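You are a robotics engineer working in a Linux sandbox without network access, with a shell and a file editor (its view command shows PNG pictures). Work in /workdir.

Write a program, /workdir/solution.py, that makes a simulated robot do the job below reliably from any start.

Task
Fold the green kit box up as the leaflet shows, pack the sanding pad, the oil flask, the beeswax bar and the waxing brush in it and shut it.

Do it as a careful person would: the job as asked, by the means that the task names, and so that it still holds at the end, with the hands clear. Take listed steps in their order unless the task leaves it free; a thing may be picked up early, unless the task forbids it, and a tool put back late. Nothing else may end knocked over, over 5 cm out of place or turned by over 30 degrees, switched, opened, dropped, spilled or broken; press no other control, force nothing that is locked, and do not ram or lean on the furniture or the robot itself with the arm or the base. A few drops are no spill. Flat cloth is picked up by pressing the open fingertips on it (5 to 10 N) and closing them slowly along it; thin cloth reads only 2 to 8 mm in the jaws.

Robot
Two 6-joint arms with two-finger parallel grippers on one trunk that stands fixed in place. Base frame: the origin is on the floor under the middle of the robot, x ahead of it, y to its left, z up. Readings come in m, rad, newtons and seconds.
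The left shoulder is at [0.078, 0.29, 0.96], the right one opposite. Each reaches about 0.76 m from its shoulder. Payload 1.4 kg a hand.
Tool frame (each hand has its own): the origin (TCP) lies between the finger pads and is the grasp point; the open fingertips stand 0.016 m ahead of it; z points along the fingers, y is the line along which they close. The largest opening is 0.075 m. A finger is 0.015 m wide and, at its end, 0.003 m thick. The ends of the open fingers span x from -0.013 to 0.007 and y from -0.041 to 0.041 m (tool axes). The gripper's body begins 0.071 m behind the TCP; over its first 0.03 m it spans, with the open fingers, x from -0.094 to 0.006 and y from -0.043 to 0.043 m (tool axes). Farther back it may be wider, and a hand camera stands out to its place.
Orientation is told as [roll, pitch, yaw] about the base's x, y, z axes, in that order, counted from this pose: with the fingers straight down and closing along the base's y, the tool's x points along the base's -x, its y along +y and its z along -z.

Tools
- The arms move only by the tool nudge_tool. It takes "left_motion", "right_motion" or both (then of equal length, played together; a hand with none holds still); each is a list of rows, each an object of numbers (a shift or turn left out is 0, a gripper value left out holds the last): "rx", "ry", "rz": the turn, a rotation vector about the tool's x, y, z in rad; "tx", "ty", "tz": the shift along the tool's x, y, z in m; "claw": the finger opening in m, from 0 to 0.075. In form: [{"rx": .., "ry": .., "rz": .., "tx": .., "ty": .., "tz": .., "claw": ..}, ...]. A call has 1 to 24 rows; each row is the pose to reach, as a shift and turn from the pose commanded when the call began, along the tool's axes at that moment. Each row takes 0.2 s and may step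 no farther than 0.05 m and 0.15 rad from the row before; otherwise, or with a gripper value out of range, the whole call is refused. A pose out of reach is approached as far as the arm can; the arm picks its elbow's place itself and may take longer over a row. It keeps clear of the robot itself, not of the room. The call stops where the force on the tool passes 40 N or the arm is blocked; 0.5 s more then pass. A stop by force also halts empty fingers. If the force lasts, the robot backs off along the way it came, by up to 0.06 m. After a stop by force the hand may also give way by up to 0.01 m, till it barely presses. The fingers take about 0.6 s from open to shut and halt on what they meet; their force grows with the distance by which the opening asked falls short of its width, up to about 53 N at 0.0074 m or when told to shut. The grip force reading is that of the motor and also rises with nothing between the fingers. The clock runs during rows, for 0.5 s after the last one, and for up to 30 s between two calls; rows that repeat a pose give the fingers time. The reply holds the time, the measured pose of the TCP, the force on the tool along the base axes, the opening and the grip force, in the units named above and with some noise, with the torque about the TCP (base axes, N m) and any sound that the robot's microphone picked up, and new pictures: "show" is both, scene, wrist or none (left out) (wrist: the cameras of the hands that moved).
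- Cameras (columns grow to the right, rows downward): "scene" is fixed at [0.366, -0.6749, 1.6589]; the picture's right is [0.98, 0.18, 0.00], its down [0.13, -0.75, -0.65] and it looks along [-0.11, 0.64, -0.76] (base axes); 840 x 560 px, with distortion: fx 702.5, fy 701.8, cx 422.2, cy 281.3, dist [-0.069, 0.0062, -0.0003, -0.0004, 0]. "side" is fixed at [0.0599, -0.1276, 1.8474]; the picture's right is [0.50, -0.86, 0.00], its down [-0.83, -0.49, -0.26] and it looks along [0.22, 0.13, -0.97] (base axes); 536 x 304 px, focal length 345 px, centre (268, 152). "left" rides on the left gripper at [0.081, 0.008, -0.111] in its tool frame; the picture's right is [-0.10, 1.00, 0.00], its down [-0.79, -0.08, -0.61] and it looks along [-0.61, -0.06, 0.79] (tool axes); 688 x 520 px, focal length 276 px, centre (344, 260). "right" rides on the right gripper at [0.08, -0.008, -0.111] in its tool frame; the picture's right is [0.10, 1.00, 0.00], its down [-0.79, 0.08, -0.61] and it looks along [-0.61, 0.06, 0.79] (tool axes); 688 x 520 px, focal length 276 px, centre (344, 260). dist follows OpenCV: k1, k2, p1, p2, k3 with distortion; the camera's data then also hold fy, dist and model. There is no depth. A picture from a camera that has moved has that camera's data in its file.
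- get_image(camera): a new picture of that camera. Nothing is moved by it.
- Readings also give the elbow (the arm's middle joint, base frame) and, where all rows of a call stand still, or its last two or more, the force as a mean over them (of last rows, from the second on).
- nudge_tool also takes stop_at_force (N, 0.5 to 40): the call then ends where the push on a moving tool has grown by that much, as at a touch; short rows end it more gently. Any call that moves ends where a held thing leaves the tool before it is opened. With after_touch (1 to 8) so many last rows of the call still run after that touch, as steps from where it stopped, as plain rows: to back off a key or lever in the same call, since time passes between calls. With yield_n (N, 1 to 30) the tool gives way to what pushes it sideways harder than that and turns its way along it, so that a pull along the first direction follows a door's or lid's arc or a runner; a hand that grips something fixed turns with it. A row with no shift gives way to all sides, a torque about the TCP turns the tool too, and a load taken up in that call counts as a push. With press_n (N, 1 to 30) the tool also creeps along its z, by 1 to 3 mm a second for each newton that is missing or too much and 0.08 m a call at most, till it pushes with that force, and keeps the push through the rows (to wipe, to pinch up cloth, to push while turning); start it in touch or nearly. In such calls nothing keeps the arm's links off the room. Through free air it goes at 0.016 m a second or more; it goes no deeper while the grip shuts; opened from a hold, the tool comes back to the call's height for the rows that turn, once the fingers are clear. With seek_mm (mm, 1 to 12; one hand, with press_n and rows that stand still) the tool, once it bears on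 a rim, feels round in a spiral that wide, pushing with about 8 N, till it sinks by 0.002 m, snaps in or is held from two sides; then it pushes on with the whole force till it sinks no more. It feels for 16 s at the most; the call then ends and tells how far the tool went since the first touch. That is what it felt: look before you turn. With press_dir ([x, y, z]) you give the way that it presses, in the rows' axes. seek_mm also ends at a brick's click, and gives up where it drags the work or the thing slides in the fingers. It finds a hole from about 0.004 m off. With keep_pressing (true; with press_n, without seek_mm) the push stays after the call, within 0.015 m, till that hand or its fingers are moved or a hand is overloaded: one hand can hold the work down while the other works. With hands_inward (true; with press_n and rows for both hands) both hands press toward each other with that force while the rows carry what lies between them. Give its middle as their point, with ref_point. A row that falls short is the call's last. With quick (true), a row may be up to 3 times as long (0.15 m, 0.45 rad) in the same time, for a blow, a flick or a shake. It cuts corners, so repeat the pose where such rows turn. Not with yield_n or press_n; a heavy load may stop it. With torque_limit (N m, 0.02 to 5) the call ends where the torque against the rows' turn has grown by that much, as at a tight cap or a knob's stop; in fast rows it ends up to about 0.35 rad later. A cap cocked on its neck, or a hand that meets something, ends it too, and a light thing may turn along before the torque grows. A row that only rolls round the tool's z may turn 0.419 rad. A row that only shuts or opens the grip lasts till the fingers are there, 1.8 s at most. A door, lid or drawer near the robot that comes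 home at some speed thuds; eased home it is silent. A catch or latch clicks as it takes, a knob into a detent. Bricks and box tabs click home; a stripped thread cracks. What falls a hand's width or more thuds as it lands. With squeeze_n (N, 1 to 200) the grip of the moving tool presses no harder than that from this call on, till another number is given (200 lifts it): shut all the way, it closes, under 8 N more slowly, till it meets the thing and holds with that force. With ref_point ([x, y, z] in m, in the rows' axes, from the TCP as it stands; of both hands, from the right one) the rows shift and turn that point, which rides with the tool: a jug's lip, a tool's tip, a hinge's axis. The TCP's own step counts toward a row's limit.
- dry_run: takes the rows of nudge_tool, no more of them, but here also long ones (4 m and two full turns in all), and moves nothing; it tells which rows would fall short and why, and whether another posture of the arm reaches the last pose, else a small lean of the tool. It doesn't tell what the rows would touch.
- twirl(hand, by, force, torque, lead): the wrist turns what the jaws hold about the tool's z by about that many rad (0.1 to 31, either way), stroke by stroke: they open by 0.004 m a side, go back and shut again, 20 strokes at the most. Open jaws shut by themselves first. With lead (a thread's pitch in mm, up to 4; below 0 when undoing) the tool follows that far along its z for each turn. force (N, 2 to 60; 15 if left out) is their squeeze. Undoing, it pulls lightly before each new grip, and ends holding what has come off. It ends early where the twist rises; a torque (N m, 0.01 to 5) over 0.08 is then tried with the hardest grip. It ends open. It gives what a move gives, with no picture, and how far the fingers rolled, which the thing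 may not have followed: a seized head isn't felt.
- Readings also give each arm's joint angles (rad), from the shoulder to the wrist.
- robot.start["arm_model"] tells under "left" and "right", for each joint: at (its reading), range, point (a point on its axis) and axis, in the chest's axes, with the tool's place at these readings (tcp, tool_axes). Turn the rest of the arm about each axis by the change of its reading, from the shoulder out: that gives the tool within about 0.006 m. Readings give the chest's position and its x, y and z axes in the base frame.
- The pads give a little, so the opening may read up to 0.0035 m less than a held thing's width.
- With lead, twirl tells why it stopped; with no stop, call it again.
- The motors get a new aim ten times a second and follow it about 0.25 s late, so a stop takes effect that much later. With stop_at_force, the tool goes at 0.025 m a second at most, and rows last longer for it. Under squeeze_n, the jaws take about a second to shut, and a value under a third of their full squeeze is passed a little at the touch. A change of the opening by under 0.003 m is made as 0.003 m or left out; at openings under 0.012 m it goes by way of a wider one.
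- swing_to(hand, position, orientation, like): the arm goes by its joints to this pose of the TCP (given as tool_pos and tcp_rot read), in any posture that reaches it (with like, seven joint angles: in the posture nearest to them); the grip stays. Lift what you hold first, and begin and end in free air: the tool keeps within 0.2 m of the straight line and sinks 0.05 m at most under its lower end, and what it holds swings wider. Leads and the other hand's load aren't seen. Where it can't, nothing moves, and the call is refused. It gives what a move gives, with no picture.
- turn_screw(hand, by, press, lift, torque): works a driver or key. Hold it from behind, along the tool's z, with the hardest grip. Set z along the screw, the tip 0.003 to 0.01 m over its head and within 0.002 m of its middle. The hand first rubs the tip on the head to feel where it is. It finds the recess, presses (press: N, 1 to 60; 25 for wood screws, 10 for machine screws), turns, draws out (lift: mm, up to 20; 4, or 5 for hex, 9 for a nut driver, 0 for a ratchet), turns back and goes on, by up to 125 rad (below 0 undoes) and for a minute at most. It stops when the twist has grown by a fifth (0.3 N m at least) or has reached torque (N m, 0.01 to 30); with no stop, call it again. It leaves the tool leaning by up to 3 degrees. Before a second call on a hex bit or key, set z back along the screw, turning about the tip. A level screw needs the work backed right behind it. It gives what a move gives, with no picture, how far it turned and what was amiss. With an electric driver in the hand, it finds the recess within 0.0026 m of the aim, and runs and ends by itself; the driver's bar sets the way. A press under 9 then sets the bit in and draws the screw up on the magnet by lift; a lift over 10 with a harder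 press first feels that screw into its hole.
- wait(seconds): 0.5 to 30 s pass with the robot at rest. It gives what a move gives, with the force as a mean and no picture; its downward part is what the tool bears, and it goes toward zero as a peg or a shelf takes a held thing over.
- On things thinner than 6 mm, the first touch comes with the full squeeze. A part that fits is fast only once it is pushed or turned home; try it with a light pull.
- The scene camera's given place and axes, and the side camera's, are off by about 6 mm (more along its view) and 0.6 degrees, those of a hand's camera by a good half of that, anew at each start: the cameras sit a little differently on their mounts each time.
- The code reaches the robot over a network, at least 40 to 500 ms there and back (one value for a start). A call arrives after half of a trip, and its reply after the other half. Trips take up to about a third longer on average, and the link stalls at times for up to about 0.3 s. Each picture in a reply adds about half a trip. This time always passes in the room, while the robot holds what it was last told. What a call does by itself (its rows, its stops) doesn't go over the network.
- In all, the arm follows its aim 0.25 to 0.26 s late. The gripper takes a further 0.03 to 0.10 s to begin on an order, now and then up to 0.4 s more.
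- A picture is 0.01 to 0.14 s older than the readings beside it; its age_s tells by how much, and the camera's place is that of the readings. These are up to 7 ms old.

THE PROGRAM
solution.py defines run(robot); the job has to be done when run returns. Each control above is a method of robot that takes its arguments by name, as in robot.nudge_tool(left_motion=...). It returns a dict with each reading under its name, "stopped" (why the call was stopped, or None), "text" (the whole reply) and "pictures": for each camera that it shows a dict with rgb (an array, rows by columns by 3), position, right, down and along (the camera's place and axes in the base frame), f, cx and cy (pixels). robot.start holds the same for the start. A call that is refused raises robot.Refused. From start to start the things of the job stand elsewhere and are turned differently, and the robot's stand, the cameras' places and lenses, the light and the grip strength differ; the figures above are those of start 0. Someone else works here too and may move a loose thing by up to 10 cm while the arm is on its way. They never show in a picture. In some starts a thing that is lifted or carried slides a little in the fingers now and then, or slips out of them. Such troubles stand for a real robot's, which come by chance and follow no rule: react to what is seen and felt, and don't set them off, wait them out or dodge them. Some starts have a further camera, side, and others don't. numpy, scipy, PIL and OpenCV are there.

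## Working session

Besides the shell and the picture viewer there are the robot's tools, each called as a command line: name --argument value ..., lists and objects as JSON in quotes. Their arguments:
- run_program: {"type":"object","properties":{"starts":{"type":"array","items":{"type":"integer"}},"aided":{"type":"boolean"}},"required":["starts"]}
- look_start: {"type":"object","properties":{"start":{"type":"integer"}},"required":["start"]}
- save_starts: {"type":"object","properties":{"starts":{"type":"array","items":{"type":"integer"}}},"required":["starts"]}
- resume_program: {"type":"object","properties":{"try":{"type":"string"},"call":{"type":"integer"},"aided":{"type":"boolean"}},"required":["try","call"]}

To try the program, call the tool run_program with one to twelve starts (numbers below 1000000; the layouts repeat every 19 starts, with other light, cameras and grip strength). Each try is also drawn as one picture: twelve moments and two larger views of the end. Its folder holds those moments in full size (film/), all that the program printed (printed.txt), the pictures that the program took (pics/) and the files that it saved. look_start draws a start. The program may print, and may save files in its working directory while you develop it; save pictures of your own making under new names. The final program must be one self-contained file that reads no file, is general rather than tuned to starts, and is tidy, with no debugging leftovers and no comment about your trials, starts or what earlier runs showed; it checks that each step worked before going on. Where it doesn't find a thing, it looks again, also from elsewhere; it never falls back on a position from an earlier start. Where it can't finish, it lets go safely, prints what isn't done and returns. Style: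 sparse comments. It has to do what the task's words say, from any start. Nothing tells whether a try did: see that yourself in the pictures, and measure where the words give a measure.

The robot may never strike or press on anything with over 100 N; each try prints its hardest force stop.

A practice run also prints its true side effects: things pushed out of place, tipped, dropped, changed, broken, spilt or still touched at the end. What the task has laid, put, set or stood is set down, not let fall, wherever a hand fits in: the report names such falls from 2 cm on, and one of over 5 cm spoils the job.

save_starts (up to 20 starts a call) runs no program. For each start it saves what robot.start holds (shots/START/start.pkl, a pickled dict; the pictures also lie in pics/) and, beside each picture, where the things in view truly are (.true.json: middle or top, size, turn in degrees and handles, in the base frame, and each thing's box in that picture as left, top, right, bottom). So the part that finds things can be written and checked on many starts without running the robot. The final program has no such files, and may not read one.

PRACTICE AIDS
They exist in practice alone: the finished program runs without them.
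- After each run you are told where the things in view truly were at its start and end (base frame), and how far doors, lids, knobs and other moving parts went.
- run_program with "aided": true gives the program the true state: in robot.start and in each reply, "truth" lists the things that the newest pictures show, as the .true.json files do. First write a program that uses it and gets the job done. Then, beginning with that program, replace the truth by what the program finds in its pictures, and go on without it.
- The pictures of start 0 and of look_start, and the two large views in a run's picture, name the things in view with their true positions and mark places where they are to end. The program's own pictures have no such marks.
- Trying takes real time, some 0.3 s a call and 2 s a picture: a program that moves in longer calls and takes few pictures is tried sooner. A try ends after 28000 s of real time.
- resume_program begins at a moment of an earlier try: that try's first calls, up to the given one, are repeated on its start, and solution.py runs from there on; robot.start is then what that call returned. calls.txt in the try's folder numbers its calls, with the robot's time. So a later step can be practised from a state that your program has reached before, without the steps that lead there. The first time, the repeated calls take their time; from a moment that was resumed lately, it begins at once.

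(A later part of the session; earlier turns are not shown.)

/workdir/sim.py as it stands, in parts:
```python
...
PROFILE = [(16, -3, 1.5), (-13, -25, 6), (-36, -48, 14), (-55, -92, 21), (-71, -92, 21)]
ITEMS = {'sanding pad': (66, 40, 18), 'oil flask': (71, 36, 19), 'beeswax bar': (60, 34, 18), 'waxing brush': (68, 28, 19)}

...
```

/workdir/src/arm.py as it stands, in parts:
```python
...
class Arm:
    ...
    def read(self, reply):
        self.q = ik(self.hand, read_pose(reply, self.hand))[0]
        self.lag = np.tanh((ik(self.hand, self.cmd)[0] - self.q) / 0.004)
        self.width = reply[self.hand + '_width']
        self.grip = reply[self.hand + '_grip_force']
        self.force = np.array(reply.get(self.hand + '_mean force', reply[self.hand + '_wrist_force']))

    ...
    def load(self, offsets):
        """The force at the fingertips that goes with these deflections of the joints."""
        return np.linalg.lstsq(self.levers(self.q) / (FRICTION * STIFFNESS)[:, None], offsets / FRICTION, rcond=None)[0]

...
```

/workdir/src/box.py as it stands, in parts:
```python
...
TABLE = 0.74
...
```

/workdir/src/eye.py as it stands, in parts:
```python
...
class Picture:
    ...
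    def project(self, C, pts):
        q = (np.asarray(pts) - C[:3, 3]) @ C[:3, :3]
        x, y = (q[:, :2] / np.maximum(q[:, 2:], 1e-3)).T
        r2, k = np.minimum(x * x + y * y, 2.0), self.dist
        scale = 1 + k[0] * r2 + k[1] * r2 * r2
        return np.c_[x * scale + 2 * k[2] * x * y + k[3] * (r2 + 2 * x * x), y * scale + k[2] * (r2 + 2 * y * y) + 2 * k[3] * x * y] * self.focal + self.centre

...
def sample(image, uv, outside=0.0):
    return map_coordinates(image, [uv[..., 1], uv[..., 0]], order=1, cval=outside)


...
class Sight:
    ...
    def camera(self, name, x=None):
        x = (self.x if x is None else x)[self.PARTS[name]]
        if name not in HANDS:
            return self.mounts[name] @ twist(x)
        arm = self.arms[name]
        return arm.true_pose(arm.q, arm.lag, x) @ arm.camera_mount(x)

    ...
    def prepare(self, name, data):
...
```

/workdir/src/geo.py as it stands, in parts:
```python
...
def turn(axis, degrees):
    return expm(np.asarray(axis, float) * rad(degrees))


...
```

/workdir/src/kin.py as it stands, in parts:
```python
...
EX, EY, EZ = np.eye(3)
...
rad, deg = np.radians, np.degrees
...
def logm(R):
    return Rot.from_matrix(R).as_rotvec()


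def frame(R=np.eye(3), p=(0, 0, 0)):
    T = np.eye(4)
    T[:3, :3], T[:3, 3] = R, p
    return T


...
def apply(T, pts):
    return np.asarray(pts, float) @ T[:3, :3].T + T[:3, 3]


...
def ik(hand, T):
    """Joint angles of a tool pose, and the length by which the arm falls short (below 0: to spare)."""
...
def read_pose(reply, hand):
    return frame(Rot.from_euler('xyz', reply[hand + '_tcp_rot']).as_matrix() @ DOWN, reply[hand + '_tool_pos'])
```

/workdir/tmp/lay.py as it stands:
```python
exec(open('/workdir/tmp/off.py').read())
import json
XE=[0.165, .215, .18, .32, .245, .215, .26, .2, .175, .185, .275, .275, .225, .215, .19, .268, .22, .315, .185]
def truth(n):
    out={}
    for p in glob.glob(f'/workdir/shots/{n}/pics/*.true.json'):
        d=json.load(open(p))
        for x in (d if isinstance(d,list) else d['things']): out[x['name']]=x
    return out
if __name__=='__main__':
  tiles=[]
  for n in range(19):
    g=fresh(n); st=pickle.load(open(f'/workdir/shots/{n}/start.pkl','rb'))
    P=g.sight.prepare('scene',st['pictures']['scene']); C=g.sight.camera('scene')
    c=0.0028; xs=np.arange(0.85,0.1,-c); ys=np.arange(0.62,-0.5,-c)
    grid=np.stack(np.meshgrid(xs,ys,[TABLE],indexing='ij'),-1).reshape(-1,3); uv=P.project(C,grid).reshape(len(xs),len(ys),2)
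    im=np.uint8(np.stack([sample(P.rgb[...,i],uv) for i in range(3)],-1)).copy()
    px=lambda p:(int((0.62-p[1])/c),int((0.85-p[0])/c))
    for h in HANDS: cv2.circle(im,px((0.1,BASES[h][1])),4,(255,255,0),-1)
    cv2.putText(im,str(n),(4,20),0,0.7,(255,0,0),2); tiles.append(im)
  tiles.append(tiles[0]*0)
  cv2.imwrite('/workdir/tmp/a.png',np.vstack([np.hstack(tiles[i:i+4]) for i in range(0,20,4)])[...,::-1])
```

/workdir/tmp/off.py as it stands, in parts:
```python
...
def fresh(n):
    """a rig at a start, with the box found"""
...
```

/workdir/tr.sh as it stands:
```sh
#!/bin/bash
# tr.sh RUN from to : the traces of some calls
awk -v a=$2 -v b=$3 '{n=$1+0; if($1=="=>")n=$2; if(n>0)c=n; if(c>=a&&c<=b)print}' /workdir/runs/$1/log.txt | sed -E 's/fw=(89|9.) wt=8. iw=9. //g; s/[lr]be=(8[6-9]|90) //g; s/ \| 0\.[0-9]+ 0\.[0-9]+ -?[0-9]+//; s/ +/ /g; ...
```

```bash
cd /workdir && cat > tmp/blk2.py <<'E'
exec(open('/workdir/tmp/off.py').read())
D=[]
for d in sorted(glob.glob(f'/workdir/runs/04[02]*')):
    rec,_=pickle.load(open(d+'/record.pkl','rb')); cmd={}
    for r in rec:
        st=r['reply']['stopped']
        for h in r['rows']:
            T=r['rows'][h][-1][0]; A=read_pose(r['reply'],h)
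            if st and 'blocked' not in st or 'out of reach' in r['reply']['text']: continue
            dq=ik(h,T)[0]-ik(h,A)[0]
            D.append((bool(st), deg(np.linalg.norm(logm(A[:3,:3].T@T[:3,:3]))), 1000*np.linalg.norm(T[:3,3]-A[:3,3]), deg(np.abs(dq).max()), deg(np.linalg.norm(dq)), len(r['rows'][h])))
D=np.array(D)
for j,n,bins in ((1,'rot',np.arange(14,30,1)),(2,'dp',np.arange(80,200,10)),(3,'maxq',np.arange(8,16,.5))):
    print(n,bins); print(' ok ',np.histogram(D[D[:,0]==0,j],bins)[0]); print(' blk',np.histogram(D[D[:,0]==1,j],bins)[0])
o=D[D[:,0]==0]; print(o[np.argsort(-o[:,1])[:12],1:])
E
python3 tmp/blk2.py; grep -h -o "[a-z]* hand out of reach.*" -r runs/042*/log.txt | head; python3 - <<'E'
import pickle,glob
for d in sorted(glob.glob('/workdir/runs/042*')):
  rec,_=pickle.load(open(d+'/record.pkl','rb'))
  for r in rec:
    for l in r['reply']['text'].split('\n'):
        if 'out of reach' in l: print(d[-7:],r['call'],[len(v) for v in r['rows'].values()],l[:330])
E
```

```text
rot [14 15 16 17 18 19 20 21 22 23 24 25 26 27 28 29]
 ok  [23 27 19 10 28 20 24 16  2  2  1  0  0  0  0]
 blk [0 0 0 0 0 1 3 4 5 3 3 0 0 0 0]
dp [ 80  90 100 110 120 130 140 150 160 170 180 190]
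 ok  [42 13 21 32 22 26  9  0  0  0  0]
 blk [1 0 0 3 2 8 2 1 3 0 0]
maxq [ 8.   8.5  9.   9.5 10.  10.5 11.  11.5 12.  12.5 13.  13.5 14.  14.5 15.  15.5]
 ok  [65 32 29 17 18  7  9  5  3  4  0  0  0  0  0]
 blk [0 0 0 4 1 1 1 1 4 3 3 1 0 0 0]
[[110.4 532.9  79.1 112.    3. ]
 [ 24.3 146.1  12.6  17.8   6. ]
 [ 23.3 147.2  10.1  16.4   6. ]
 [ 23.  147.7  10.1  16.1   6. ]
 [ 22.3 137.6   9.4  16.    6. ]
 [ 22.2 132.6  11.1  16.2   6. ]
 [ 21.7 130.6   9.3  12.7   7. ]
 [ 21.6 117.3  11.9  16.7   6. ]
 [ 21.5 121.6  11.5  13.9   4. ]
 [ 21.4 132.    9.4  14.6   4. ]
 [ 21.3 133.6   9.6  13.5   6. ]
 [ 21.2 132.4   8.7  14.7   4. ]]
start14 130 [21] right hand out of reach, approached as far as the arm can: row 2 (row 2: the arm would meet the other arm; short by 0.006 m and 0.0 rad)
start14 134 [3] right hand out of reach, approached as far as the arm can: row 1 (row 1: the arm would meet the other arm; short by 0.004 m and 0.0 rad)
start14 169 [18] right hand out of reach, approached as far as the arm can: row 16 (row 16: the arm would meet the robot's body; short by 0.006 m and 0.0 rad)
start17 372 [1] right hand out of reach, approached as far as the arm can: row 1 (row 1: the arm would meet the other arm; short by 0.003 m and 0.0 rad)
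_start3 154 [3] right hand out of reach, approached as far as the arm can: row 2 (row 2: the arm would meet the other arm; short by 0.015 m and 0.0 rad)
_start3 156 [3] right hand out of reach, approached as far as the arm can: row 1 (row 1: the arm would meet the other arm; short by 0.012 m and 0.017 rad)
_start5 159 [3] right hand out of reach, approached as far as the arm can: row 2 (row 2: the arm would meet the other arm; short by 0.006 m and 0.0 rad)
```

```bash
cd /workdir && f(){ ./tr.sh $1 $2 $3 150 | grep -v "look\|holder\|w 7[45]/-1 g 0 *$" | sed -E 's/ (ls|rs|lfe|lbe|rfe|rbe)=(8.|7.|-[0-9]+)//g; s/pose \[.*//'; }; f 042_start3 92 121; f 042_start9 76 105; f 042_start3 215 266; f 042_start14 313 342
```

```text
 94 l err [-2.8 1.4 -1.4] load [0.2 -0.3 -0.8] w 74/-1 g 0
 95 l err [-2.7 -0.5 -1.2] load [0.1 0.3 -0.2] w 74/-1 g 0
 96 l err [-1.5 -1.1 -0.9] load [-0. 1.1 2.3] w 74/-1 g 0
 97 l err [-0.9 2.5 -1.7] load [5.4 -0. -11.4] w 74/74 g 0
 98 l err [2.6 3. -1.4] load [4.8 0. -11.2] w 66/74 g 6
 99 l rs:23 err [-0.2 0.6 -2.7] load [4. 0.1 -13.3] w 59/67 g 5 rs=20
 100 l rs:43 err [4.2 0.6 -8.6] load [3. 0.9 -9.4] w 36/64 g 0 rs=5
=> 106 rs=5 || margin 58 
l lift the right side ((-0.03, -15, 0, 0, 43), None) cost -1.2 reach 0.0 {}
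 109 l err [-2.6 -0.2 -2.2] load [-0.3 1.1 2.5] w 74/-1 g 0 rs=5
 110 l err [-0.3 0.8 -1.4] load [-0.3 0.8 1.9] w 74/-1 g 0 rs=5
 111 l err [-0.4 0.1 -0.6] load [-0.6 1.2 3.3] w 74/-1 g 0 rs=5
 112 l err [8.3 9.6 -1.6] load [4.3 -1.7 -10.7] w 75/74 g 1 rs=5
 113 l err [0. 10.2 -0.7] load [6.4 -3.4 -15. ] w 56/74 g 5 rs=9
 114 l rs:29 err [-0.3 0.7 -3.1] load [4. 0.1 -12.2] w 50/57 g 7 rs=31
 115 l rs:49 err [-0.4 0.4 -3.9] load [4.1 0.1 -11.7] w 47/56 g 10 rs=50
=> 121 rs=20 || margin 42 
 78 l err [-2.8 2.3 -3.1] load [-0.5 0.7 3.1] w 74/-1 g 0
 79 l err [-2. 1.2 -0.8] load [-0.3 0.4 2.5] w 74/-1 g 0
 80 l err [0.4 -1.2 0.6] load [-0.2 0.3 1.8] w 74/-1 g 0
 81 l err [-0.6 3.1 -1.4] load [5. -0.3 -11.4] w 75/74 g 2
 82 l err [1. 4.3 -1.3] load [4.9 -0.5 -11.2] w 60/74 g 5
 83 l rs:23 err [5.1 0.9 -4.2] load [3.3 -0.4 -10.8] w 42/61 g 0 rs=4
 84 l rs:43 err [17. 0.7 -17.1] load [2.1 -0.2 -6.1] w 0/60 g 0 rs=4
=> 90 rs=4 || margin 59 
l lift the right side ((-0.055, -15, 180, 0, 43), None) cost -1.3 reach 0.0 {'arm': 0}
 93 l err [-2.7 0.8 -2.8] load [-0.1 0.2 1.8] w 75/-1 g 0 rs=4
 94 l err [0.2 -0.4 1.4] load [0.1 -0.3 -0.3] w 75/-1 g 0 rs=4
 95 l err [0.2 1.1 -0.5] load [-0.3 -0.1 0.8] w 75/-1 g 0 rs=4
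 96 l err [-1.4 4.4 -1.7] load [5.1 -0.8 -12.6] w 75/74 g 0 rs=4
 97 l err [-3.6 5.2 -1. ] load [5.9 -1.3 -14.4] w 48/74 g 6 rs=6
 98 l rs:28 err [3.1 0.9 -2.6] load [3.5 -0.3 -11.6] w 48/53 g 6 rs=28
 99 l rs:48 err [4.1 0.9 -3.3] load [3.4 -0.7 -12.4] w 48/53 g 6 rs=47
=> 105 rs=19 || margin 48 
l fold the right side ((-0.055, 5, -15, 180), None) cost 1.7 reach 0.0 {'stand': -3}
 220 r err [-0.1 -2.1 -0.8] load [-0.1 0.7 -0.8] w 0/-1 g 36
l lift the inner wall ((0.012, 15, 0, 0, 43), ('base', (0, -0.03), -115, 28, 90)) cost 1.4 reach 0.0 {'box': -2}
 224 l err [0.5 -0.5 0.5] load [0.2 0.2 -0.4] w 74/-1 g 0
 225 l err [-3. -0.8 -2.8] load [-0.6 0.1 1.6] w 74/-1 g 0
 226 l err [2.9 0.3 0.7] load [-0.6 0.1 1. ] w 74/-1 g 0
 227 l err [-0.7 -3. -2.6] load [-0.4 -5. -12.2] w 74/74 g 1
 228 l err [-0.7 -2.4 -2.8] load [-0.5 -5.1 -11.9] w 61/74 g 7
 229 l wt:12 iw:12 err [1.3 -0. -3. ] load [-1.1 -4.5 -9.1] w 58/63 g 6 wt=12 iw=12
 230 l wt:22 iw:22 err [2.2 2.2 -4.1] load [-1.5 -4.9 -11. ] w 51/62 g 6 wt=27 iw=16
=> 236 wt=7 || margin 35 
l lift the inner wall ((0.012, 15, 0, 0, 43), None) cost -1.6 reach 0.0 {'box': -2}
 239 l err [-0.1 -1.5 -1.1] load [-0. 0.1 0.5] w 74/-1 g 0 wt=7
 240 l err [-1.9 0.2 -0.8] load [0.2 -0. 0.6] w 74/-1 g 0 wt=7
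 241 l err [-0.9 1. -0.6] load [-0. -0.2 0.9] w 74/-1 g 0 wt=7
 242 l iw:0 err [-2.6 -2.2 -3. ] load [0.1 -5.2 -12.1] w 75/74 g 2 wt=7
 243 l iw:0 err [-2.4 -2. -3.3] load [0.5 -5.2 -12.5] w 60/74 g 6 wt=7
 244 l wt:12 iw:12 err [1. -0.9 -3.9] load [-0.1 -4.1 -11.5] w 57/62 g 5 wt=21 iw=11
 245 l wt:22 iw:22 err [1.1 1.6 -4.9] load [-0.6 -4.9 -10.8] w 52/61 g 7 wt=27 iw=24
=> 251 wt=8 iw=5 || margin 30 
l lift the inner wall ((0.012, 15, 0, 0, 43), None) cost -1.4 reach 0.0 {'box': -2}
 254 l err [-0.6 -0.2 -1. ] load [0. -0.1 0.5] w 75/-1 g 0 wt=8 iw=5
 255 l err [-0.9 0.3 0.1] load [0.1 -0.1 0.3] w 75/-1 g 0 wt=8 iw=5
 256 l err [-0.6 -0.2 0.5] load [0.2 -0. -0. ] w 75/-1 g 0 wt=8 iw=5
 257 l wt:3 iw:3 err [-3.5 -3.2 -3.2] load [0.1 -5. -12.6] w 75/74 g 1 wt=8 iw=5
 258 l wt:3 iw:3 err [-2.9 -2.4 -3.7] load [0.1 -5. -12.4] w 58/74 g 5 wt=8 iw=6
 259 l wt:14 iw:14 err [1.1 0.7 -3.9] load [-0.4 -4.7 -10.3] w 52/60 g 5 wt=20 iw=18
 260 l wt:24 iw:24 err [1.6 1.4 -4.9] load [-0.9 -4.7 -11.7] w 48/60 g 6 wt=26 iw=33
=> 266 wt=8 iw=11 || margin 29 
MARK peeled 266 t 415.1 wt=8 iw=11
l fold the front wall (((0.055), -15, 0, 0, 28, 22), None) cost -1.8 reach 0.0 {'box': -6}
 315 l err [-2.5 -0.5 -1.4] load [0.3 -0. 1.3] w 74/-1 g 0
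 316 l err [0.8 -1.1 0.5] load [0. -0. 1.] w 74/-1 g 0
 317 l err [-0.9 2.5 -1.3] load [0. -0.4 1.2] w 74/-1 g 0
 318 l err [-1.1 0.7 -2.2] load [-0.2 -5.4 -11.2] w 74/74 g 0
 319 l err [-1.5 -1.5 -2.1] load [-0.2 -5. -11. ] w 62/74 g 8
 320 l wt:7 iw:7 err [0.1 -1.1 -2.3] load [-0.2 -3.6 -11.6] w 61/64 g 10 wt=9 iw=8
 321 l wt:15 iw:15 err [0. 2. -3.7] load [-0.3 -4.5 -10.8] w 53/63 g 9 wt=15 iw=14
=> 327 || margin 13 
l lift the inner wall ((0.012, 0, 0, 0, 29), None) cost 1.0 reach 0.0 {'box': -5, 'arm': -1}
 330 l err [-4. 1.1 -1.7] load [-0. -0.1 1.4] w 75/-1 g 0
 331 l err [2.7 0.9 1.1] load [0.1 -0.2 -0.6] w 75/-1 g 0
 332 l err [-1.9 0.5 -1.3] load [-0. 0. 1.2] w 75/-1 g 0
 333 l err [-3.4 -1.8 -1.8] load [-0.1 -5.1 -11.2] w 75/74 g 0
 334 l err [-3.5 -3.1 -1.8] load [-0. -4.8 -11.2] w 66/74 g 8
 335 l wt:7 iw:7 err [0.5 -0.5 -2.1] load [0.1 -3.8 -12.1] w 62/68 g 6 wt=9 iw=7
 336 l wt:15 iw:15 err [0.1 0.2 -3.1] load [-0.1 -4.3 -10.4] w 59/67 g 6 wt=16 iw=14
=> 342 || margin 17 
l lift the inner wall ((0, 0, 0, 0, 29), None) cost 1.0 reach 0.0 {'box': -6}
```

```bash
cd /workdir && f(){ ./tr.sh $1 $2 $3 150 | grep -v "holder" | sed -E 's/ (ls|lfe|lbe|rfe|rbe)=(8.|7.|-[0-9]+)//g; s/pose \[.*//; s/ w 0\/(0|-1) g [0-9]+//'; }; f 042_start12 158 172; f 042_start12 219 236; f 042_start2 104 118; f 042_start6 255 266
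```

```text
 159 look left 0.80 [-1.1 0.7 0.2] 
 160 l err [-1.1 0.7 -0.8] load [0.1 0.2 0.8] rs=16
 161 l err [-1. 1. -0.3] load [0.1 0. 1.1] rs=16
 162 l err [-0.5 -0.2 -0.8] load [-0. 0.6 3.1] rs=16
 163 l err [3. -0.6 0.3] load [5.2 0. 0.1] rs=16
 164 l rs:24 err [3.4 -0.1 1.5] load [5.6 -0.8 -2.6] rs=26
 165 l rs:32 err [2.3 -0.2 0.1] load [5. -0.2 -1.2] rs=33
 166 l rs:41 err [1.5 -0.3 -0.8] load [4.1 0.4 0.6] rs=40
 167 l rs:50 err [-2.3 0.1 -0.5] load [3.8 -0.2 -1.5] rs=41
 168 l rs:58 err [-8.2 0.7 0.1] load [3.7 -0.6 -3.6] rs=39
 169 l rs:67 err [16.5 -3.1 3.8] load [0.4 0.1 -1.8] rs=18
 170 l rs:75 err [3.8 -1.1 1.7] load [0.2 -0.2 -1.7] rs=18
 171 l rs:84 err [0.5 -1.4 1.1] load [0.3 -0.1 -1.6] rs=18
 172 l rs:92 err [21.9 -0.4 4.1] load [-0.2 -0.3 -1.1] rs=18
 220 look left 0.88 [-1.1 -0.7 -0.1] 
 221 l err [-5.3 1.7 -2.8] load [-0.2 0.1 2.1] rs=18
 222 l err [3.8 0.9 0.7] load [-0.2 -0.4 -0.4] rs=18
 223 l err [0.1 0.5 -0.9] load [-0.3 0. 1.7] rs=18
 224 l err [3.5 -0.1 0.2] load [5.1 -0.7 -1.7] rs=19
 225 l rs:27 err [3.3 -0. 0.8] load [5.3 -1. -3.2] rs=28
 226 l rs:36 err [2.1 0.3 -0.8] load [4.6 -0.5 -2.1] rs=35
 227 l rs:45 err [1.1 -0.3 -1.2] load [3.7 -0.1 0. ] rs=43
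 228 l rs:54 err [-4. -0.2 -1.3] load [3.3 -0.2 -0.5] rs=43
 229 l rs:63 err [-9.2 -0.3 -1.2] load [3.4 -0.3 -0.1] rs=44
 230 l rs:72 err [-13.5 -0.5 -1. ] load [4.4 -0.4 0.7] rs=49
 231 l rs:81 err [-15.4 -0.3 1.1] load [6.3 -1.1 -2.3] rs=57
 232 l rs:90 err [-22.3 -0.3 1.4] load [6. -1. -2.4] rs=59
 233 l rs:99 err [-21.9 -0.3 4.9] load [8.8 -2.1 -8.1] rs=68
 234 l rs:108 err [19.7 -0.3 0.8] load [6.5 -1.4 -4.5] rs=128
 235 l rs:116 err [39.6 0.2 2.8] load [-0.1 -0.2 -0. ] rs=64
 236 l rs:125 err [9. 2.6 -2.6] load [-0.3 -0.3 0.4] rs=64
 104 l err [-1.2 1.6 -2.1] load [5.6 0.4 1.9] rs=13
 105 l rs:23 err [1.4 1.4 0.7] load [6.3 -0.1 -0.6] rs=24
 106 l rs:32 err [3. 1.2 1.7] load [6.2 -0.1 -1.9] rs=34
 107 l rs:41 err [3.2 1.3 1.2] load [5.6 0.1 -0.7] rs=43
 108 l rs:49 err [2.7 1.9 0.3] load [4.1 0. -0.1] rs=48
 109 l rs:58 err [-3.1 1.8 0.2] load [3.6 -0.2 0.2] rs=46
 110 l rs:66 err [-9.5 1.6 -1.1] load [3.8 -0.1 1.3] rs=48
 111 l rs:75 err [-11.9 1.3 0.8] load [4.9 -0.6 -0.6] rs=53
 112 l rs:84 err [-16. 1.3 2.1] load [6.5 -0.8 -1.4] rs=57
 113 l rs:92 err [-24. 1.6 2.3] load [6.3 -1.1 -2.9] rs=58
 114 l rs:101 err [-29.5 1.5 3.1] load [9.3 -2.5 -8.9] rs=59
 115 l rs:109 err [-27.2 1.6 7.9] load [13. -4.1 -16.5] rs=69
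 116 l rs:118 err [-29.9 1.9 10.8] load [12.2 -4.5 -19.7] rs=73
SETBACK the left hand did not go where it was told
 SWING left None
 SWING right None
 255 l err [-0.3 -0.4 -0. ] load [-0.2 0.4 0.1] rs=12
 256 l err [0.7 0.1 -0.2] load [-0.9 0.5 2.7] rs=12
 257 l err [3.1 3.2 0.3] load [4.9 -0.1 -1.2] rs=10
 258 l rs:20 err [3.4 3.5 1.9] load [5.6 0.1 -1.6] rs=20
 259 l rs:29 err [2.9 3.6 0.7] load [4.4 -0. 1.2] rs=28
 260 l rs:38 err [0.8 3.6 -1. ] load [4.4 -0.1 0.3] rs=33
 261 l rs:47 err [-4.8 2.5 -2.1] load [4.4 -0.3 -0.4] rs=26
 262 l rs:56 err [13.9 10.4 5.9] load [0.7 -0.8 -0.1] rs=13
 263 l rs:64 err [2.5 2.8 0.2] load [-0.6 -0.1 1.9] rs=13
 264 l rs:73 err [-1.2 1. -0.8] load [-0.5 0.1 1.8] rs=13
 265 l rs:82 err [-0. 2.3 0. ] load [0.1 -0. 0.3] rs=13
 266 l rs:91 err [16.1 7.8 7.1] load [0.1 -0.2 -0.2] rs=13
```

```bash
cd /workdir && f(){ ./tr.sh $1 $2 $3 150 | grep -v "holder" | sed -E 's/ (lbe|rbe)=(8.|7.|-[0-9]+)//g; s/pose \[.*//; s/ g [0-9]+//'; }; f 042_start9 137 148; f 042_start9 168 180; f 042_start14 225 236; f 042_start14 268 275
```

```text
 137 look left 0.42 [-0.4 -1. 1. ] 
 139 look scene side 0.91 
 140 l err [-2.3 0.6 -2.8] load [-0.3 1.3 3.6] w 0/-1 ls=80 rs=81
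 141 l err [0. -0. -0.4] load [-0.3 0.9 2.9] w 0/0 ls=80 rs=81
 142 l rfe:14 err [-3.5 -1.6 -0.2] load [0.4 1.1 1.7] w 0/0 ls=80 rs=84 rfe=6
 143 l rfe:29 err [-3.9 0.4 -0.1] load [0.7 1.2 2.8] w 22/23 ls=80 rs=95 rfe=9
 144 l rfe:43 err [-9.4 5.8 -1.8] load [2.2 -0.7 0.4] w 34/34 ls=80 rs=98 rfe=14
 145 l rfe:57 err [-15.4 13. -4. ] load [4.6 -5.1 -4.5] w 44/43 fw=-2 ls=80 rs=103 rfe=14
 146 l rfe:71 err [-24.8 15.4 -8.4] load [6.7 -7.2 -4.5] w 50/50 fw=-2 ls=80 rs=103 rfe=14
 147 l rfe:86 err [-30.6 19.5 -10.7] load [8.4 -9.7 -9. ] w 53/53 fw=-2 ls=80 rs=103 rfe=14
SETBACK the left hand did not go where it was told
 SWING left None
 SWING right None
 168 look left 0.41 [-0.5 -0.7 1.3] 
 170 look scene side 0.90 
 171 l err [-2.1 0.7 -2.3] load [-0. 1.4 3.3] w 0/-1 ls=80 rs=81
 172 l err [-1.3 -0.3 0.1] load [-0.1 0.5 1.1] w 0/0 ls=80 rs=81 rfe=2
 173 l rfe:17 err [-3.3 -0.8 0.5] load [0.6 0.2 -0.5] w 14/14 ls=80 rs=88 rfe=7
 174 l rfe:31 err [-0.4 2.6 1.1] load [0.9 -1.3 -2.2] w 25/25 ls=80 rs=97 rfe=12
 175 l rfe:45 err [-9.4 7.3 -1.2] load [2.3 -3. -3.1] w 36/36 ls=80 rs=99 rfe=14
 176 l rfe:59 err [-17.6 11.6 -4.9] load [4.2 -5.7 -6. ] w 44/44 ls=80 rs=102 rfe=14
 177 l rfe:73 err [-24.5 16.7 -7.9] load [5.8 -8. -8.1] w 50/51 ls=80 rs=102 rfe=14
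 178 l rfe:87 err [-29.3 22.1 -9.4] load [7.7 -10.8 -11.8] w 53/53 ls=80 rs=102 rfe=14
 179 l rfe:101 err [-31.3 21.6 -12.1] load [7.6 -9.5 -9.4] w 48/49 ls=80 rs=100 rfe=14
 180 l rfe:115 err [-30.9 20.8 -14.6] load [7.4 -8.2 -6.5] w 42/42 ls=80 rs=99 rfe=14
 225 look left 0.95 [1. -0. 0.2] 
 226 l err [-1.8 1.3 -1.4] load [-0.4 -0.5 -0.8] w 0/-1 ls=87 lfe=-17 rs=81 rfe=-4
 227 l err [-0.9 -2.5 -0.2] load [0.1 1.7 3.1] w 0/0 ls=87 lfe=-17 rs=82 rfe=3
 228 l rfe:14 err [-3.3 -1.2 0.2] load [0.7 0.4 0.1] w 0/0 ls=87 lfe=-17 rs=86 rfe=8
 229 l rfe:29 err [-1.3 1.2 1.2] load [0.7 -0.5 -1.6] w 24/24 ls=87 lfe=-17 rs=94 rfe=15
 230 l rfe:43 err [-8.9 6.1 -0.6] load [2.2 -3.2 -4.6] w 36/37 ls=87 lfe=-17 rs=98 rfe=18
 231 l rfe:57 err [-16.3 10.5 -2. ] load [4.5 -7. -7. ] w 47/48 fw=-4 wt=2 ls=87 lfe=-17 rs=105 rfe=18 tilt 1
 232 l rfe:71 err [-23.1 12.1 -2.4] load [6.2 -9.2 -9.2] w 54/54 fw=-5 wt=3 ls=87 lfe=-17 rs=108 rfe=18 tilt 1
 233 l rfe:86 err [-29. 13.8 -3.8] load [6.5 -9.8 -9.6] w 56/56 fw=-5 wt=3 ls=87 lfe=-17 rs=108 rfe=18 tilt 1
 234 l rfe:100 err [-31.1 16. -5.2] load [7. -10.5 -10.2] w 53/53 fw=-5 wt=3 ls=87 lfe=-17 rs=108 rfe=18 tilt 1
 235 l rfe:114 err [-30.3 17.2 -5.4] load [7.3 -10.6 -9.4] w 46/47 fw=-4 wt=3 ls=87 lfe=-17 rs=108 rfe=18 tilt 1
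 236 l rfe:128 err [-25.9 20.2 -6.5] load [6.3 -11.4 -9.6] w 39/39 fw=-4 wt=3 ls=87 lfe=-17 rs=108 rfe=18 tilt 1
 269 look left 0.72 [-0.5 -1.3 0.9] 
 270 l err [7.9 0.8 23.6] load [0.7 -1.3 -5. ] w 0/-1 ls=74 lfe=-17 rs=80 rfe=87
 271 l err [19.2 1. 23. ] load [-0.6 -2.1 -8.7] w 0/0 ls=74 lfe=-17 rs=80 rfe=87
 272 l lfe:14 err [28.3 1.3 21.4] load [-2.9 -2.5 -10.4] w 0/0 ls=74 lfe=-17 rs=80 rfe=87
SETBACK the left hand did not go where it was told
 SWING left None
 SWING right None
```

```bash
cd /workdir && ls runs/042_start9/pics | sed -n '1,400p' | tr '\n' ' ' | cut -c1-100; ls runs/042_start9/pics | grep png | awk -F_ '$1>228 && $1<240 || $1>328 && $1<336' | tr '\n' ' '; cat sheet.py
```

```text
000_left.json 000_left.png 000_right.json 000_right.png 000_scene.json 000_scene.png 000_side.json 0
import sys,glob,cv2,numpy as np
# usage: sheet.py run pattern cols scale [x0 y0 x1 y1] [from to]
run,pat,cols,sc=sys.argv[1],sys.argv[2],int(sys.argv[3]),float(sys.argv[4])
run=sorted(glob.glob(f'/workdir/runs/{run}*'))[0]
fs=[]
for p in pat.split(','): fs+=sorted(glob.glob(f'{run}/{p}.png'))
a=list(map(int,sys.argv[5:]))
if len(a) in (2,6): fs=fs[a[-2]:a[-1]]
ims=[]
for f in fs:
    im=cv2.imread(f)
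    if len(a)>=4: im=im[a[1]:a[3],a[0]:a[2]]
    im=cv2.resize(im,None,fx=sc,fy=sc,interpolation=cv2.INTER_AREA if sc<1 else cv2.INTER_CUBIC)
    im=(255*(im/255.)**0.8).astype('u1')
    cv2.putText(im,f.split('/')[-1][:-4],(3,14),0,0.5,(0,255,255),1)
    ims.append(im)
H=max(i.shape[0] for i in ims);W=max(i.shape[1] for i in ims)
ims=[cv2.copyMakeBorder(i,0,H-i.shape[0],0,W-i.shape[1],0) for i in ims]
while len(ims)%cols: ims.append(np.zeros_like(ims[0]))
cv2.imwrite('/workdir/tmp/a.png',np.vstack([np.hstack(ims[k:k+cols]) for k in range(0,len(ims),cols)]))
print(len(fs))
```

```bash
cd /workdir && ls runs/042_start9/pics | grep png | tail -n +3 | awk 'NR%8==0' | tr '\n' ' '; python3 - <<'E'
import pickle
L=pickle.load(open('/workdir/runs/042_start9/log.pkl','rb'))
print([(i+1,l['call'],l['cam']) for i,l in enumerate(L) if 228<l['call']<240 or 328<l['call']<336])
E
```

```text
015_left.png 041_left.png 091_left.png 124_scene.png 160_right.png 189_right.png 217_left.png 263_scene.png 282_right.png 312_side.png 373_right.png 469_scene.png [(62, 232, 'scene'), (63, 233, 'side'), (64, 234, 'left'), (65, 235, 'right'), (66, 237, 'left'), (82, 331, 'scene'), (83, 332, 'side'), (84, 333, 'left'), (85, 334, 'right')]
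```

```bash
cd /workdir && ls runs/042_start9/pics | grep png | tail -n +5 | sed -n '62,65p;82,85p' | tr '\n' ' '; P=$(ls runs/042_start9/pics | grep png | tail -n +5 | sed -n '62,65p;82,85p' | sed 's/.png//; s/^/pics\//' | tr '\n' ',' | sed 's/,$//'); python3 sheet.py 042_start9 $P 4 0.6
```

```text
263_scene.png 264_side.png 265_left.png 266_right.png 368_scene.png 369_side.png 370_left.png 371_right.png 8
```

View /workdir/tmp/a.png

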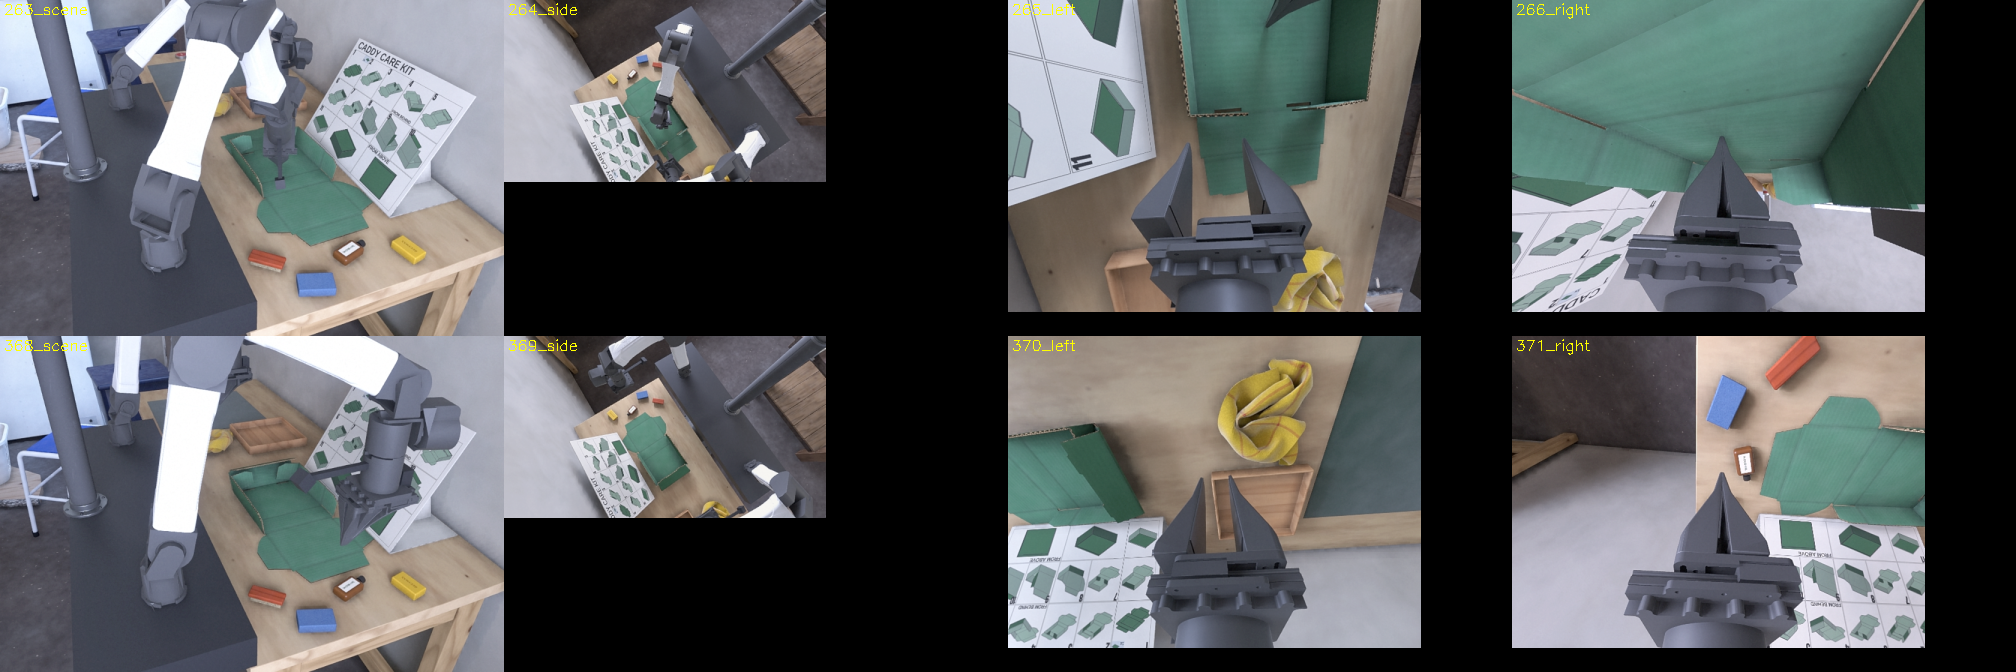

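```bash
cd /workdir && export OMP_NUM_THREADS=1 OPENBLAS_NUM_THREADS=1; cat > tmp/it0.py <<'E'
exec(open('/workdir/tmp/lay.py').read().split("if __name__")[0])
IT=['sanding pad','oil flask','beeswax bar','waxing brush']
rows={k:[] for k in IT}
for n in range(19):
    g=fresh(n); st=pickle.load(open(f'/workdir/shots/{n}/start.pkl','rb')); t=truth(n)
    for cam in ('right','scene'):
        P=g.sight.prepare(cam,st['pictures'][cam]); C=g.sight.camera(cam)
        for k in IT:
            if k not in t: continue
            c=np.array(t[k]['centre']); uv=P.project(C,[c])[0]; d=(c-C[:3,3])@C[:3,2]; r=P.focal[0]*0.06/d
            if d>0 and r<uv[0]<P.rgb.shape[1]-r and r<uv[1]<P.rgb.shape[0]-r and sample(P.clear,uv[None])[0]>0.9:
                im=cv2.resize(np.asarray(st['pictures'][cam]['rgb'])[int(uv[1]-r):int(uv[1]+r),int(uv[0]-r):int(uv[0]+r)],(150,150),interpolation=cv2.INTER_CUBIC)
                cv2.putText(im,f'{n}{cam[0]}',(2,12),0,0.45,(255,0,255),1); rows[k].append((-r,n,im))
out=[np.hstack([x[2] for x in sorted(v,key=lambda x:x[:2])[:20:2]]) for v in rows.values()]
cv2.imwrite('/workdir/tmp/a.png',np.vstack(out)[...,::-1])
E
python3 tmp/it0.py
```

```text
(no output)
```

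View /workdir/tmp/a.png

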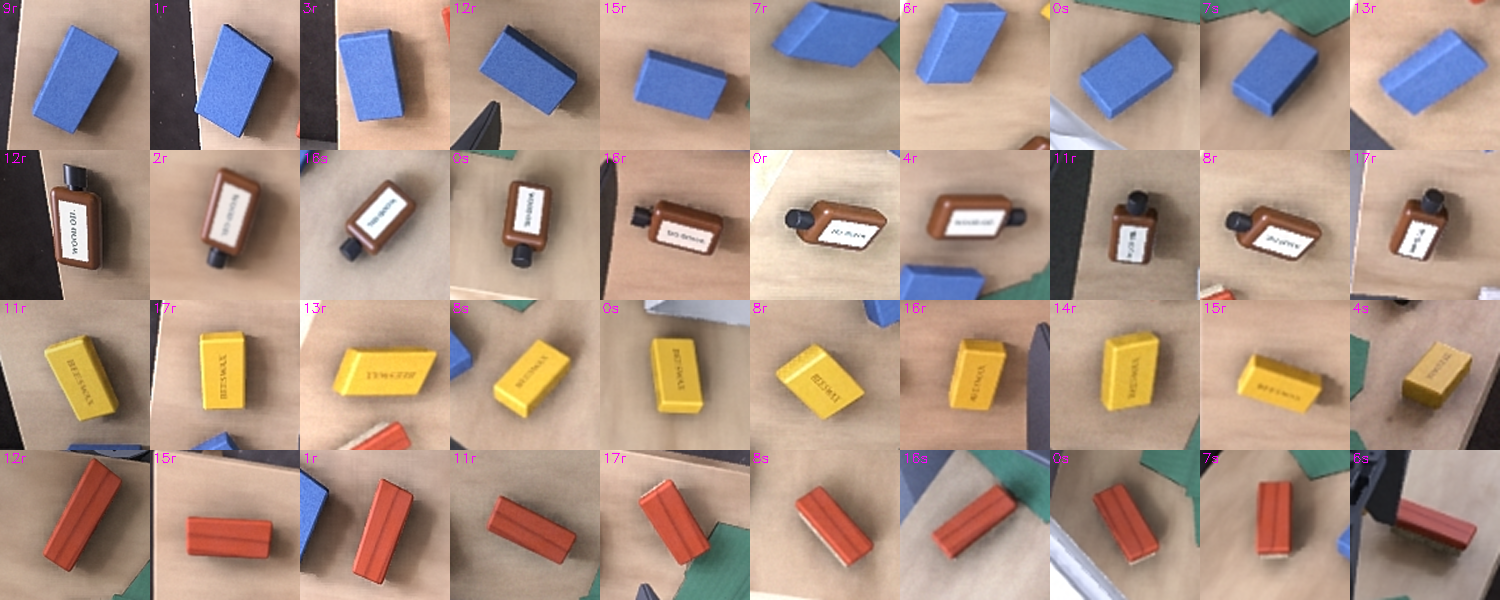

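```bash
cd /workdir && export OMP_NUM_THREADS=1 OPENBLAS_NUM_THREADS=1; cat > tmp/it1.py <<'E'
exec(open('/workdir/tmp/lay.py').read().split("if __name__")[0])
IT=['sanding pad','oil flask','beeswax bar','waxing brush']
S={}; tiles=[]
for n in range(19):
    g=fresh(n); st=pickle.load(open(f'/workdir/shots/{n}/start.pkl','rb')); t=truth(n)
    for cam in st['pictures']:
        P=g.sight.prepare(cam,st['pictures'][cam]); C=g.sight.camera(cam)
        grid=np.array([(x,y,TABLE) for x in np.arange(XE[n]+0.02,XE[n]+0.36,0.01) for y in np.arange(-0.3,0.4,0.01)]); uv=P.project(C,grid)
        ok=(sample(P.clear,uv)>0.9)&(sample(P.green,uv)<0.02)
        if ok.sum()<100: continue
        col=lambda uv:np.stack([sample(P.rgb[...,i],uv) for i in range(3)],-1)+8
        tab=np.median(col(uv[ok]),0)
        f=lambda c:np.array([np.log(c[0]/c[1]),np.log(c[2]/c[1]),np.log(c[1])])
        S.setdefault('table',[]).append(f(tab))
        for k in IT:
            if k not in t: continue
            F=frame(turn(EZ,t[k]['yaw']),t[k]['centre']); uv=P.project(C,apply(F,[(x,y,0.009) for x in np.linspace(-.035,.035,29) for y in np.linspace(-.02,.02,17)]))
            if sample(P.clear,uv).min()<0.9: continue
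            c=col(uv).reshape(29,17,3)
            if k=='oil flask':
                if cam=='right' and P.focal[0]/np.linalg.norm(F[:3,3]-C[:3,3])>900: tiles.append(cv2.resize(np.uint8(np.stack([sample(P.rgb[...,i],P.project(C,apply(F,[(x,y,0.009) for x in np.arange(-.05,.05,.0005) for y in np.arange(-.03,.03,.0005)]))) for i in range(3)],-1).reshape(200,120,3)),None,fx=1.2,fy=1.2))
                cc=c.reshape(-1,3); r=cc[:,0]/cc[:,1]
                S.setdefault('brown',[]).append(f(np.median(cc[r>np.percentile(r,85)],0))-f(tab)); S.setdefault('label',[]).append(f(np.median(cc[cc[:,2]>np.percentile(cc[:,2],88)],0))-f(tab))
            else: S.setdefault(k,[]).append(f(np.median(c[8:21,6:11].reshape(-1,3),0))-f(tab))
np.set_printoptions(precision=2)
for k,v in S.items(): print(k,len(v),np.percentile(v,[2,15,50,85,98],axis=0).T.tolist().__repr__() if 0 else ' '.join(str(a) for a in np.percentile(v,[2,15,50,85,98],axis=0).T))
cv2.imwrite('/workdir/tmp/a.png',np.hstack(tiles[:8])[...,::-1])
E
python3 tmp/it1.py
```

```text
table 76 [0.09 0.11 0.14 0.16 0.21] [-0.17 -0.14 -0.12 -0.1  -0.07] [4.86 4.96 5.07 5.19 5.28]
brown 42 [0.02 0.12 0.23 0.29 0.32] [-0.23 -0.18 -0.05  0.    0.05] [-1.04 -0.88 -0.68 -0.48 -0.16]
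label 42 [-0.18 -0.15 -0.13 -0.12 -0.09] [0.08 0.11 0.13 0.17 0.18] [0.2  0.33 0.41 0.49 0.58]
beeswax bar 44 [-0.06  0.02  0.05  0.07  0.08] [-0.85 -0.82 -0.68 -0.45 -0.01] [0.03 0.1  0.18 0.25 0.33]
sanding pad 46 [-0.46 -0.45 -0.44 -0.43  0.01] [-0.02  0.55  0.57  0.59  0.61] [-0.36 -0.28 -0.21 -0.11  0.  ]
waxing brush 47 [0.46 0.5  0.59 0.63 0.66] [-0.17 -0.14 -0.06  0.05  0.12] [-0.74 -0.65 -0.57 -0.45 -0.38]Traceback (most recent call last):
  File "/workdir/tmp/it1.py", line 27, in <module>
    cv2.imwrite('/workdir/tmp/a.png',np.hstack(tiles[:8])[...,::-1])
                                     ~~~~~~~~~^^^^^^^^^^^
    return _nx.concatenate(arrs, 1, dtype=dtype, casting=casting)
           ~~~~~~~~~~~~~~~^^^^^^^^^^^^^^^^^^^^^^^^^^^^^^^^^^^^^^^
ValueError: need at least one array to concatenate
```

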